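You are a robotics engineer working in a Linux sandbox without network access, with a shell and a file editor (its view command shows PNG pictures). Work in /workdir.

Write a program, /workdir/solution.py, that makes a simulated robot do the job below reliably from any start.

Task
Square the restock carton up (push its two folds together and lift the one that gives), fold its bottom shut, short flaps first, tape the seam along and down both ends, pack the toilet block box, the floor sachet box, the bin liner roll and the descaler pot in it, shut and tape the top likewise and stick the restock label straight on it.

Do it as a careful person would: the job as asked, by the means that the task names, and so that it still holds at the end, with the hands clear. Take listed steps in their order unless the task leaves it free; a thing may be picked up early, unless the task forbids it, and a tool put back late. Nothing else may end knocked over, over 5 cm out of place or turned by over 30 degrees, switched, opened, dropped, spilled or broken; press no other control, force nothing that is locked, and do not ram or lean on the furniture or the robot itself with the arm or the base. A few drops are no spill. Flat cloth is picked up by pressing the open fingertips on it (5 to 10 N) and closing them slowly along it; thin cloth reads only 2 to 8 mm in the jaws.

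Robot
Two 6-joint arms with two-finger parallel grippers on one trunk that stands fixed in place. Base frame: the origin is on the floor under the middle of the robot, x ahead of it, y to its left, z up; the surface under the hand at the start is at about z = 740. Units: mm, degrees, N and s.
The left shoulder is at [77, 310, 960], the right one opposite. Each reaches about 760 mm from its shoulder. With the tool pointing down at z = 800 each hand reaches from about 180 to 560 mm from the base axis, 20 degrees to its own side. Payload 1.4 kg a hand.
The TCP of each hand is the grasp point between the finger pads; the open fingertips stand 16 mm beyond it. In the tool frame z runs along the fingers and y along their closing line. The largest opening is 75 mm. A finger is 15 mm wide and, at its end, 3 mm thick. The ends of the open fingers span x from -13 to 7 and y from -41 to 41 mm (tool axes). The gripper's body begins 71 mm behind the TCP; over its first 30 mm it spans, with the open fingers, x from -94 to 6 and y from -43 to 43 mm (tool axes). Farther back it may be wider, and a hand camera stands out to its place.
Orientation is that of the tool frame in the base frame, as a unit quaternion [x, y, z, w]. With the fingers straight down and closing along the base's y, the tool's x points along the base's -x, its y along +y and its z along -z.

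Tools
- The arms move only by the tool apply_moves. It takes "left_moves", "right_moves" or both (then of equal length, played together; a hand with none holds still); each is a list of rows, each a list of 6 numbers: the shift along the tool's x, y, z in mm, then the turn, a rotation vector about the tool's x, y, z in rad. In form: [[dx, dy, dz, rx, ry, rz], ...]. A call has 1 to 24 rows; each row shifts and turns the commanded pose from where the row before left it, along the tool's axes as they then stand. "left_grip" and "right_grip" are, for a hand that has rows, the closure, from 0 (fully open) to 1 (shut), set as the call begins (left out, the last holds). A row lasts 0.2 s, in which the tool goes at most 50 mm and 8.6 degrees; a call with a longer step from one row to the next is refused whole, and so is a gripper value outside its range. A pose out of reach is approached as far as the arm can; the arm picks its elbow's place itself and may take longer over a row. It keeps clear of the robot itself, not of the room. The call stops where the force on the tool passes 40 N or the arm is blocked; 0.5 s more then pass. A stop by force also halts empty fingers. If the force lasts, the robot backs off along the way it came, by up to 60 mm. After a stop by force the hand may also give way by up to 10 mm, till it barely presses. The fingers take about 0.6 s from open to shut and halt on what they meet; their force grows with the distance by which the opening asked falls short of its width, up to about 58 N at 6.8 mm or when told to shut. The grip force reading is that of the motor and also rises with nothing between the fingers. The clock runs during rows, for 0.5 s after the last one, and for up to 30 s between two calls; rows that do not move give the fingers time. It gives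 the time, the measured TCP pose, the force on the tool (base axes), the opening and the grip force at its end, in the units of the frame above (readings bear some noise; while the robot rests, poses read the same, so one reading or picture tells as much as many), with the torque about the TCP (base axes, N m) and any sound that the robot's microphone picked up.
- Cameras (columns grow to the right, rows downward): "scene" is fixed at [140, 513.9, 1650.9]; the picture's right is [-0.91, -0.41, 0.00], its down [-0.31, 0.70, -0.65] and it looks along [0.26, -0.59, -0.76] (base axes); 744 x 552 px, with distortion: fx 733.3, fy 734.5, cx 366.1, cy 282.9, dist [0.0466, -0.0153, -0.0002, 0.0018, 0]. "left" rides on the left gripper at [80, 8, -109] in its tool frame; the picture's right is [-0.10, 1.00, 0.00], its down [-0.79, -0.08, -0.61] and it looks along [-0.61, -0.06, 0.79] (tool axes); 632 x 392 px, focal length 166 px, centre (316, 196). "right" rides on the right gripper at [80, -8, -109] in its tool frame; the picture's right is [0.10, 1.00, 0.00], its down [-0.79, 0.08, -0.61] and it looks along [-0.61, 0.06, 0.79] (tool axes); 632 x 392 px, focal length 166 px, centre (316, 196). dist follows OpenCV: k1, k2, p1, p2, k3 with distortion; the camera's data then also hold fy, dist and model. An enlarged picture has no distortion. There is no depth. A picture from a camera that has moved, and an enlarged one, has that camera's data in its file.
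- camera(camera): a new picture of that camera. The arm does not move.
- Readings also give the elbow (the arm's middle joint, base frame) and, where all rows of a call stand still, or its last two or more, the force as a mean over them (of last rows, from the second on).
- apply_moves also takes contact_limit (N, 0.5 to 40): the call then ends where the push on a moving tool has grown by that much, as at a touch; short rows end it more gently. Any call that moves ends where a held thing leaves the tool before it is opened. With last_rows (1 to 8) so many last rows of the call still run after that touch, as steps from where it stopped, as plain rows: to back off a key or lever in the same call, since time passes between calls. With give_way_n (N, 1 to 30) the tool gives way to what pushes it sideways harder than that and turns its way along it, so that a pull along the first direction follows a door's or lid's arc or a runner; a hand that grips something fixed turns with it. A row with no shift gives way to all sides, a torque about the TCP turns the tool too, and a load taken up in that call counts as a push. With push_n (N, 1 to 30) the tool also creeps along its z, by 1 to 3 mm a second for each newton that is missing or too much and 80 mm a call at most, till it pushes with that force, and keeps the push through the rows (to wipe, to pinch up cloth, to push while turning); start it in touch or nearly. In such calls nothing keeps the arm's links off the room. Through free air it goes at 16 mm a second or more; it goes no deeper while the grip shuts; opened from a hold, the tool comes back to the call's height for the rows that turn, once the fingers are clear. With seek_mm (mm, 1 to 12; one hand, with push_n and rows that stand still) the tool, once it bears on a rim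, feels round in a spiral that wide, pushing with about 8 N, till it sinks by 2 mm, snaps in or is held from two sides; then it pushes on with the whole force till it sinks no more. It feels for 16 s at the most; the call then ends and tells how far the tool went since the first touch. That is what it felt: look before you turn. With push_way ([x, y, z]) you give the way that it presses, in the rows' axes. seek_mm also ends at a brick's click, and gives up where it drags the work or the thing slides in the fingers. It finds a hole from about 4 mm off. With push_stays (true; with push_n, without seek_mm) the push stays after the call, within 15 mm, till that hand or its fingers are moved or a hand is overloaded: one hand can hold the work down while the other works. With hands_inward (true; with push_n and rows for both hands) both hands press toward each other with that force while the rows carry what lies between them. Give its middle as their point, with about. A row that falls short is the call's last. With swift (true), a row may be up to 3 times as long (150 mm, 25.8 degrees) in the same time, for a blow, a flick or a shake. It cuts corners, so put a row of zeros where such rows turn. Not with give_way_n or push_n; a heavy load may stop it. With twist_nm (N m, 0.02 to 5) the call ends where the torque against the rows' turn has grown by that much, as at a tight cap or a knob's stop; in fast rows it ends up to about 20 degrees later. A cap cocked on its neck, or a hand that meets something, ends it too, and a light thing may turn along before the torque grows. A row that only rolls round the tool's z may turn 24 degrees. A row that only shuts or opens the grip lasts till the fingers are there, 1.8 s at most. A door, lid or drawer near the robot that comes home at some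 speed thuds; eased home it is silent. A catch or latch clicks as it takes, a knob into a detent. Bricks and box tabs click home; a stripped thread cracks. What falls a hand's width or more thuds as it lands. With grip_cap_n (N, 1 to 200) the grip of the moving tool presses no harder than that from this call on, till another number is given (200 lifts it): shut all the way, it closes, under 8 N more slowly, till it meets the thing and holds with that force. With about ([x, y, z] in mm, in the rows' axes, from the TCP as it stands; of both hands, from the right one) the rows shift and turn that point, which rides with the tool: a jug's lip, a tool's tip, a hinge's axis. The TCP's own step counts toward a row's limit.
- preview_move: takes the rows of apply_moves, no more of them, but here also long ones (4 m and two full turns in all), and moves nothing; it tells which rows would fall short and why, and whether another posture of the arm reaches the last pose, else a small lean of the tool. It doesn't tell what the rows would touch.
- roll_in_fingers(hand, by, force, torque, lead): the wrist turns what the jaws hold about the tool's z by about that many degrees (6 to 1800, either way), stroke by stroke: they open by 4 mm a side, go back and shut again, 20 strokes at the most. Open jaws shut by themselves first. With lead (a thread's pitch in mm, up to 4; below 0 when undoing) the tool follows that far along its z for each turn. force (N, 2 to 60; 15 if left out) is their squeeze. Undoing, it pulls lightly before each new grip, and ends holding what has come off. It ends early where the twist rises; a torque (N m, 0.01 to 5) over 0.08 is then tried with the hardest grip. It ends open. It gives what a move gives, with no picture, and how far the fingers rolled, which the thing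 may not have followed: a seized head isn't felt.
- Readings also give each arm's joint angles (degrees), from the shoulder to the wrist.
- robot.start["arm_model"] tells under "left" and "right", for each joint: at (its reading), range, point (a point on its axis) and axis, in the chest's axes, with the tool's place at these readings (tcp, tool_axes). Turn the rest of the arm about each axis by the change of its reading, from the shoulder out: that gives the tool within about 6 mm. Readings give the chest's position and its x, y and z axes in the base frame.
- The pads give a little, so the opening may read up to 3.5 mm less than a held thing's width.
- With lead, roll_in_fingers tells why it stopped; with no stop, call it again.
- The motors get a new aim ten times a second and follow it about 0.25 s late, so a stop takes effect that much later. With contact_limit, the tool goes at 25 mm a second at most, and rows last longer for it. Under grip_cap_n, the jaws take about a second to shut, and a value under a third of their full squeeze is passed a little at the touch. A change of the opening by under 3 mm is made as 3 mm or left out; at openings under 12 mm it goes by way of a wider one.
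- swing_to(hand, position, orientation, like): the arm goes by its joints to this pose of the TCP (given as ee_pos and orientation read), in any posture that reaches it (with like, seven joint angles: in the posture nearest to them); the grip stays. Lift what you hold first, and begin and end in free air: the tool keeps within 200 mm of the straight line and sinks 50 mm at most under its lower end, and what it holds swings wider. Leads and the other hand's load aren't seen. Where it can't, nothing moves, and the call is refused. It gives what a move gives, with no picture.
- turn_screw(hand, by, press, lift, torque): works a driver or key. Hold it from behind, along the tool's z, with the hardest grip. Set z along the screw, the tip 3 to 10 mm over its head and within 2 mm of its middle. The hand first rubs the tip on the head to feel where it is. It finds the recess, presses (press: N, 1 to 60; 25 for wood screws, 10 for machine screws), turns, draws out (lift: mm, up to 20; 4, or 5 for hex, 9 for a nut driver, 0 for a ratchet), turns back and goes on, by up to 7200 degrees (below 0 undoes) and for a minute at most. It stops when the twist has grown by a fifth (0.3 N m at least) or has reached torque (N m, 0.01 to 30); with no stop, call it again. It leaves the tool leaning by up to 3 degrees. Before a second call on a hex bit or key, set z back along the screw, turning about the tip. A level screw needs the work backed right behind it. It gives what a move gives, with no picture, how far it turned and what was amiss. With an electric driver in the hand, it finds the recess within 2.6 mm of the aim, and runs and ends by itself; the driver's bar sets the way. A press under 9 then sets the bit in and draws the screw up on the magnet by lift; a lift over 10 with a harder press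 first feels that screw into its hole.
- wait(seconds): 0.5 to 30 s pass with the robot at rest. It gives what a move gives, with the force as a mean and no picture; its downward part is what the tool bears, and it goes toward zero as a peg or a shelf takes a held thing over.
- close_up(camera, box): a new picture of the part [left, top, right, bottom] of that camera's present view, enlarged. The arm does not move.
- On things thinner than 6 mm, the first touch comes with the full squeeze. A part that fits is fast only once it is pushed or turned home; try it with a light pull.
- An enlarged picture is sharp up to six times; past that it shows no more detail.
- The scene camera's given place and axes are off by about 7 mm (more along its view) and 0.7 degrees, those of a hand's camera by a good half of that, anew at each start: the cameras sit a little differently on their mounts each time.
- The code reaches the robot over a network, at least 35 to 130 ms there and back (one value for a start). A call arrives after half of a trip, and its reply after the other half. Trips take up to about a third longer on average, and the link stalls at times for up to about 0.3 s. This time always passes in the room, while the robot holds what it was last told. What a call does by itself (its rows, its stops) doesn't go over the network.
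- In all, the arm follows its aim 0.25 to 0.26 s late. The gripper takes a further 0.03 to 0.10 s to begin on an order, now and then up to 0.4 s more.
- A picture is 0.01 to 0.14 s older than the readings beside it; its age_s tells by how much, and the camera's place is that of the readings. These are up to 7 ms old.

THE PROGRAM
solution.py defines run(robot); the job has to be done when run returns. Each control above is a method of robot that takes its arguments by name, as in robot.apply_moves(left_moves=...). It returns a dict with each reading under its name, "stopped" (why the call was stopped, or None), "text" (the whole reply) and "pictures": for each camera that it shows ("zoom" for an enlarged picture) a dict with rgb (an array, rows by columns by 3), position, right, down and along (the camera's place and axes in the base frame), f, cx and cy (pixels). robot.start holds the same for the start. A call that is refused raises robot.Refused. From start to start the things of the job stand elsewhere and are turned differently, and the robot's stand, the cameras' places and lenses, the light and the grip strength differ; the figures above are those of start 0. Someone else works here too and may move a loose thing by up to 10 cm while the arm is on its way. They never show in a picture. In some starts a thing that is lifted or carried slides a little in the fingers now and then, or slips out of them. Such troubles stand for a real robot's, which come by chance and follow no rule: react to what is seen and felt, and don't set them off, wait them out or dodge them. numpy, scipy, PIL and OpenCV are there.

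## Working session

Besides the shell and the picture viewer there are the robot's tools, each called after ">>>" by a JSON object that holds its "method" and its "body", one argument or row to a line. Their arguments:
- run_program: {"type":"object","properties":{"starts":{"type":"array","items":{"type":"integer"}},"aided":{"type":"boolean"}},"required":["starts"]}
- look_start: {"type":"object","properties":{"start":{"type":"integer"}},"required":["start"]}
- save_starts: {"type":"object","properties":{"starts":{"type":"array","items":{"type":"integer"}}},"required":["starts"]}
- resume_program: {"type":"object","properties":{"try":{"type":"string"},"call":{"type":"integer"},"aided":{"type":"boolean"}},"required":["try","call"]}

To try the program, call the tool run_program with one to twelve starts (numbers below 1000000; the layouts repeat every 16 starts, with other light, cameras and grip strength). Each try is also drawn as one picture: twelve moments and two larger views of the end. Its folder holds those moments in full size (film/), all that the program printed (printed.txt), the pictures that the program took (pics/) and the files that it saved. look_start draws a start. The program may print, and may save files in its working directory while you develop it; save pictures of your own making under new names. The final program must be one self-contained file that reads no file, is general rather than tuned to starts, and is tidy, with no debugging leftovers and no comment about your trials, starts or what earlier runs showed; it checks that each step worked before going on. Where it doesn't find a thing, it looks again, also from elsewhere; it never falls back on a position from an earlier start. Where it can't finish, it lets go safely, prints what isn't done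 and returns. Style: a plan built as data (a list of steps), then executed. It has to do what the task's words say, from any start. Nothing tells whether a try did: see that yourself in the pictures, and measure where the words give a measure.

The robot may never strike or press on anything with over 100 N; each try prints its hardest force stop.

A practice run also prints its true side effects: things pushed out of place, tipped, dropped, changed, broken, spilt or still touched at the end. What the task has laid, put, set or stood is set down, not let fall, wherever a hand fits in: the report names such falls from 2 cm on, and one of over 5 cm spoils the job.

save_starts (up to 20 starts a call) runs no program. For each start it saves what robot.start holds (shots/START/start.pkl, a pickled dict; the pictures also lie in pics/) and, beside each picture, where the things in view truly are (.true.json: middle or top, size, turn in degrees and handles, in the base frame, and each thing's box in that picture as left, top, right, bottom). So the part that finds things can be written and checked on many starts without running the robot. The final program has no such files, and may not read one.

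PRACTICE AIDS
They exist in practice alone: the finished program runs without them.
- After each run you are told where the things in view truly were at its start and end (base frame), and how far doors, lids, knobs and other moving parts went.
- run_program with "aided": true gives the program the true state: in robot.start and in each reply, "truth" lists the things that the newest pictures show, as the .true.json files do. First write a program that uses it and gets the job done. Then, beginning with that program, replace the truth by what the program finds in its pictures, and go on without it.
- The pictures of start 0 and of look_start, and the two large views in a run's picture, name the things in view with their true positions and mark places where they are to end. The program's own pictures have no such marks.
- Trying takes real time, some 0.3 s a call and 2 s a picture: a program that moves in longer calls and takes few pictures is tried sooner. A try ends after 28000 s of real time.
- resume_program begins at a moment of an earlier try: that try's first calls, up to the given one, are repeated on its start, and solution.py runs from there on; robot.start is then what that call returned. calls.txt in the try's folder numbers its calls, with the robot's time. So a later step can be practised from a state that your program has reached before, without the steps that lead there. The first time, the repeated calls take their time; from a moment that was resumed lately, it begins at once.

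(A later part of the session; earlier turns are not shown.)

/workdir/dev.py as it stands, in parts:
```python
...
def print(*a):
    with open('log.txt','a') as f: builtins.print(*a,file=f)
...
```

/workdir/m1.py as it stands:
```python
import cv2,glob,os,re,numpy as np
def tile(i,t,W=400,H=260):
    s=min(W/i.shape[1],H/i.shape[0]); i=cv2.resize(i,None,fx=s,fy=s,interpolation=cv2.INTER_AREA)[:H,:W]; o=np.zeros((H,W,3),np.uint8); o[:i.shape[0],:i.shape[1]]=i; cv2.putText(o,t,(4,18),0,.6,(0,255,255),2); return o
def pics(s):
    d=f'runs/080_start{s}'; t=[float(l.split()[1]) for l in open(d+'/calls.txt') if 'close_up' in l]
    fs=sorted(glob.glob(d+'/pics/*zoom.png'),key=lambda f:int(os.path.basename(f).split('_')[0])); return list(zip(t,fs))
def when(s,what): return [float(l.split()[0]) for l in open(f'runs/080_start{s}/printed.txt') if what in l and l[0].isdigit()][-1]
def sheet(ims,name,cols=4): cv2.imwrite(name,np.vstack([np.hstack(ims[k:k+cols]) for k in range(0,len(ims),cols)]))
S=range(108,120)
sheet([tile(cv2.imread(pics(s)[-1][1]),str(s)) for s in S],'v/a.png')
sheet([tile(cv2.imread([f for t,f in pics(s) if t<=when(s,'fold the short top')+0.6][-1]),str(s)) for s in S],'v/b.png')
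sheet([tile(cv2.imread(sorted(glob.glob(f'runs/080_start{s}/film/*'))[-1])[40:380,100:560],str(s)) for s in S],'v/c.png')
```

View /workdir/v/a.png

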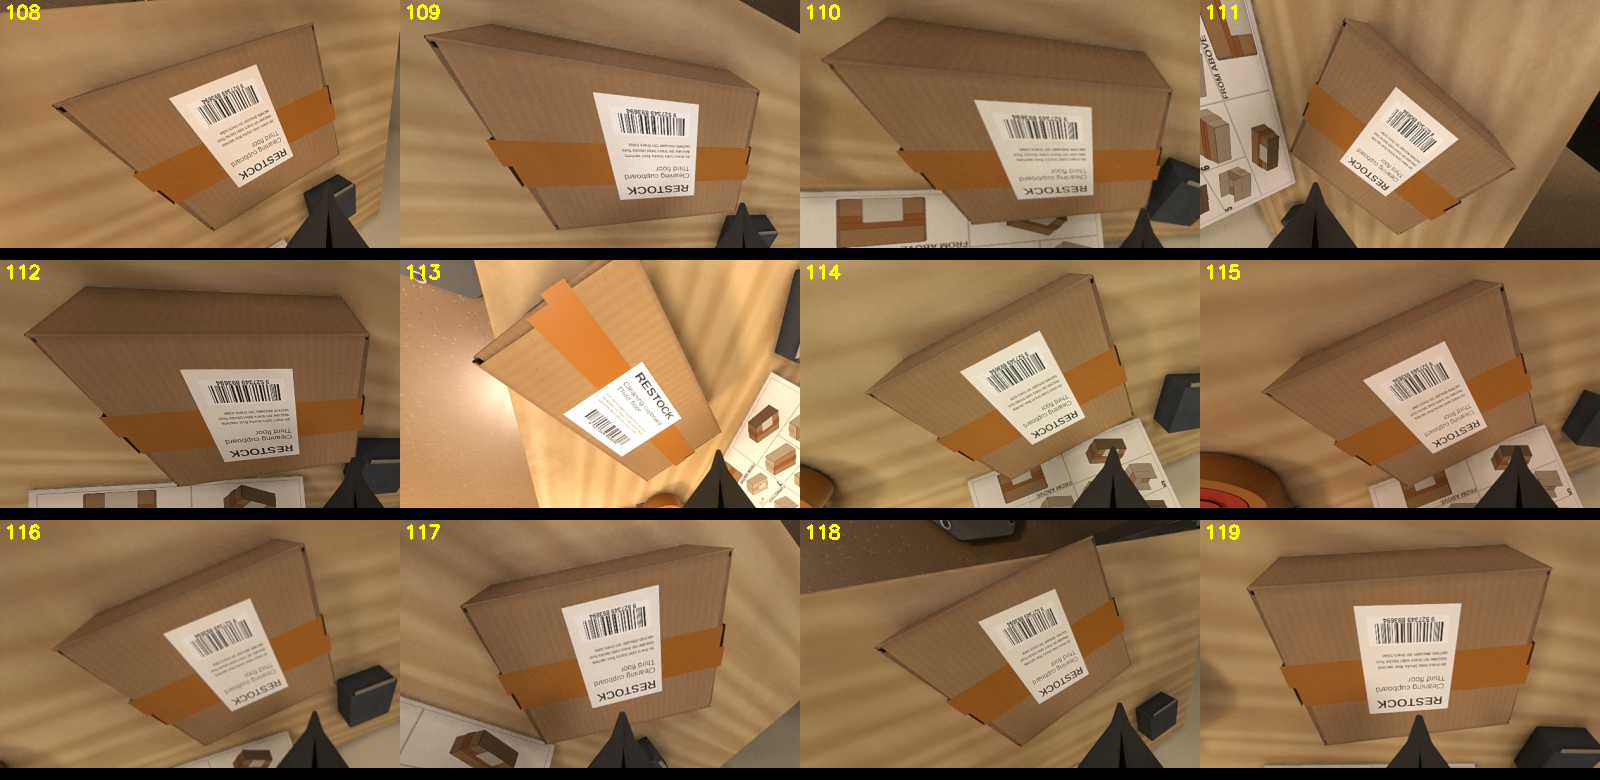

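View /workdir/v/b.png

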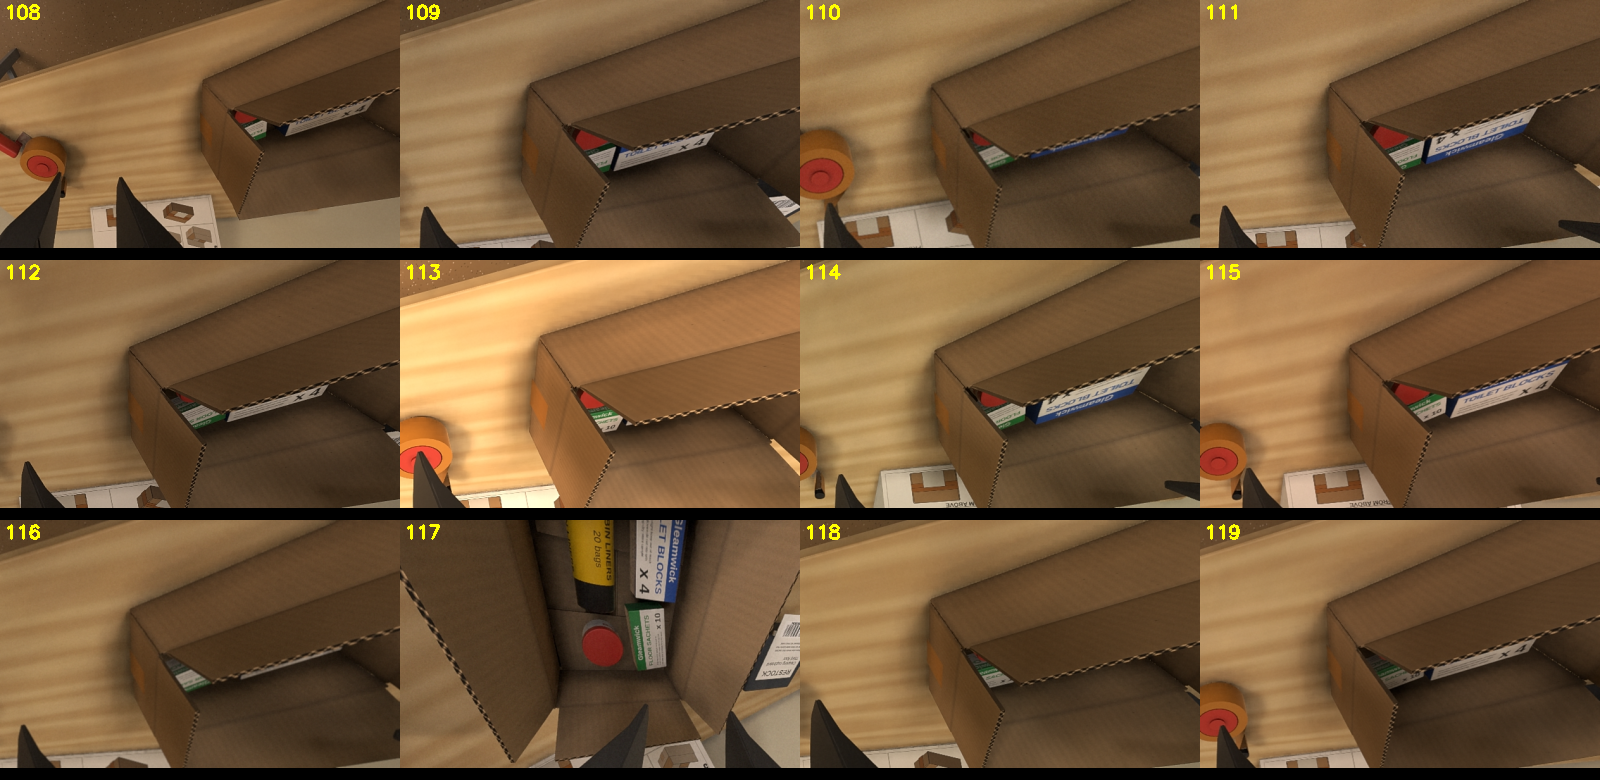

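View /workdir/v/c.png

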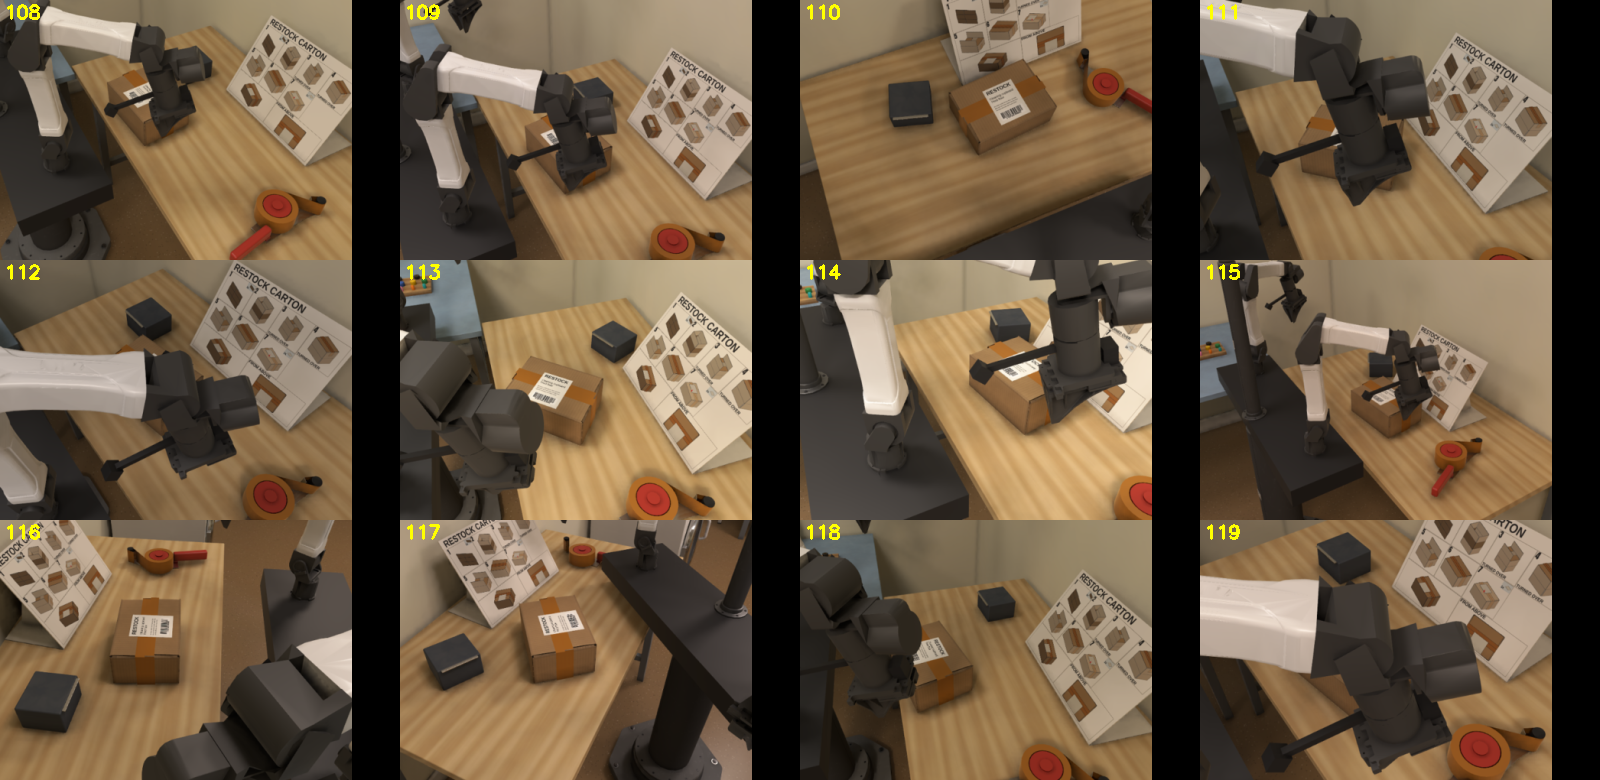

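```bash
cd /workdir && cat >> m1.py <<'EOF'
ims=[]
for s,a,b in ((113,583,655),(118,551,668)):
    ps=[(t,f) for t,f in pics(s) if a<=t<=b]; print(s,[t for t,f in ps])
    ps=ps[-4:] if s==113 else ps[-12:]
    ims+=[tile(cv2.imread(f),f'{s} {t:.0f}s') for t,f in ps]
while len(ims)%4: ims.append(ims[0]*0)
sheet(ims,'v/a.png')
EOF
python3 m1.py; grep -c . runs/080_start117/printed.txt; for d in runs/078_start*; do awk '/stand it on its bottom/{a=$1} /spread the long top/&&a{if($1==a)print FILENAME; a=""}' $d/printed.txt; done
```

```text
113 [583.3, 610.2, 610.3, 645.2, 645.3, 649.5, 649.6]
118 [577.3, 577.4, 614.0, 614.1, 620.0, 620.1, 626.9, 627.1, 634.5, 634.6, 661.1, 664.2]
34
```

View /workdir/v/a.png

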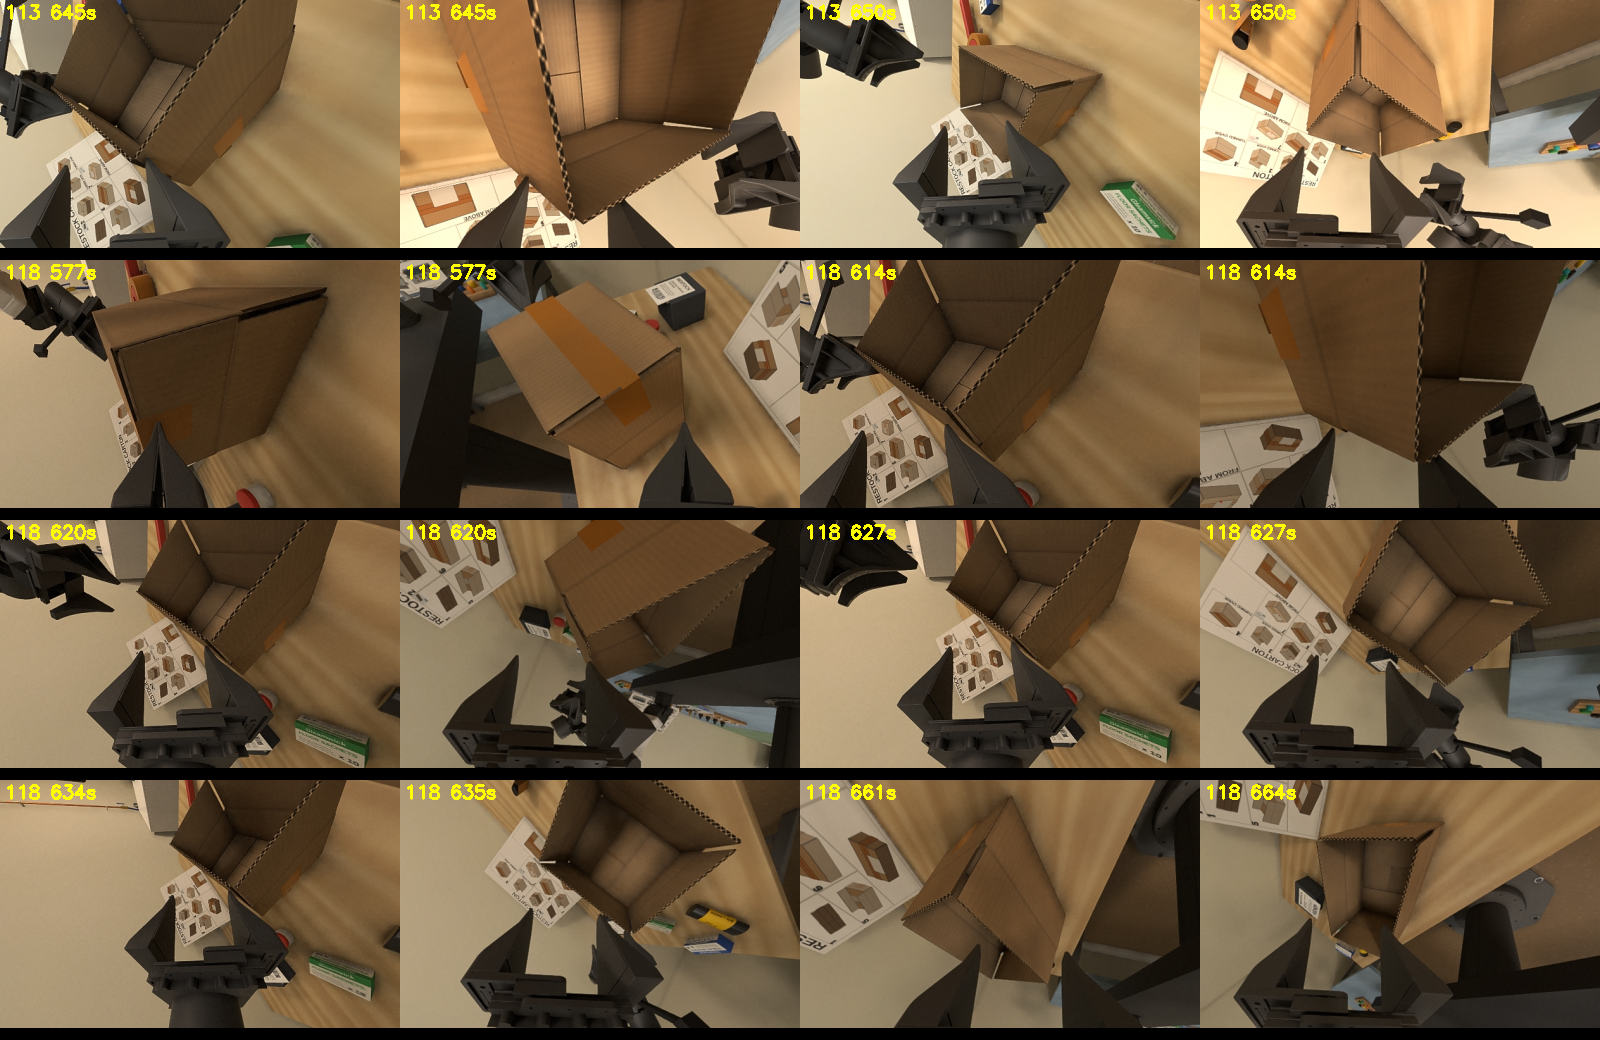

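View /workdir/runs/080_start117/film.png

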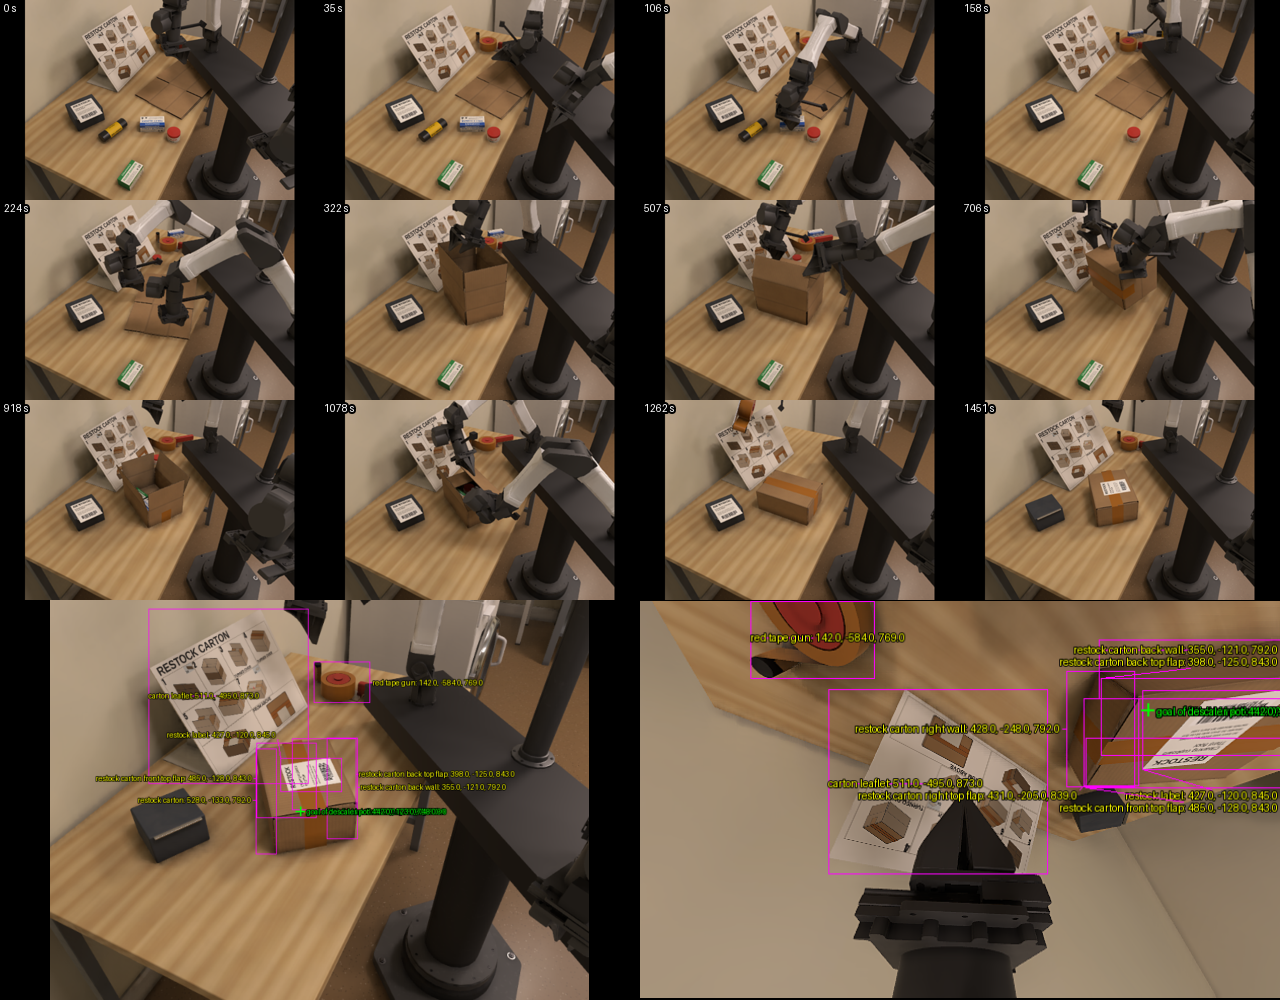

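```bash
cd /workdir && cmp solution.py runs/080_start119/solution.py && echo same; grep -nE "open\(|imwrite|pickle|truth|\.watch\(|\.note\(|TODO|start ?[0-9]{1,3}\b|trial" solution.py | head; head -24 solution.py; grep -n "print(" solution.py
```

```text
same
623:    trials = LABEL_HEIGHT + np.arange(-22, 22, 0.25)
624:    label = trials[np.exp(-(heights[:, None] - trials) ** 2 / 3).sum(0).argmax()]
737:        x, trials = np.zeros(3 + 6 * len(views)), np.r_[np.zeros((1, 9)), np.eye(9) * 0.2]
744:                near, points = x[own] + trials, self.edges[picks[k]]
"""Squares up a flat carton, closes and tapes its bottom, packs it, closes and tapes its top and labels it.

The hand cameras first calibrate the arms and find the things. PLAN, at the end, lists the steps. Each step
plans its moves from what was last seen, and checks by feel, sound or sight that it has worked; after a
failure the robot lets go, looks again and takes the plan up where it has to. Units: mm, degrees, N.
"""
from contextlib import contextmanager, suppress
from functools import cached_property, partial
from itertools import islice
from typing import Callable, NamedTuple

import cv2
import numpy as np
from scipy import ndimage, sparse, spatial
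from scipy.spatial.transform import Rotation

UP = np.array([0.0, 0.0, 1.0])
NONE = np.zeros(3)
TABLE = 740.0
RANDOM = np.random.default_rng(0)


class Failed(Exception):
    """A step did not work."""
1591:                print(f'While letting go: {trouble}.')
2339:            print(f'The label is stuck {abs(np.degrees(off[5])):.0f} degrees askew.')
2385:        print(f'{job.clock:.0f} s: {what}')
2390:            print(f'Could not {what}: {trouble}.')
2399:    print('Not done: ' + '; '.join(undone) + '.' if undone else 'The job is done.')
```

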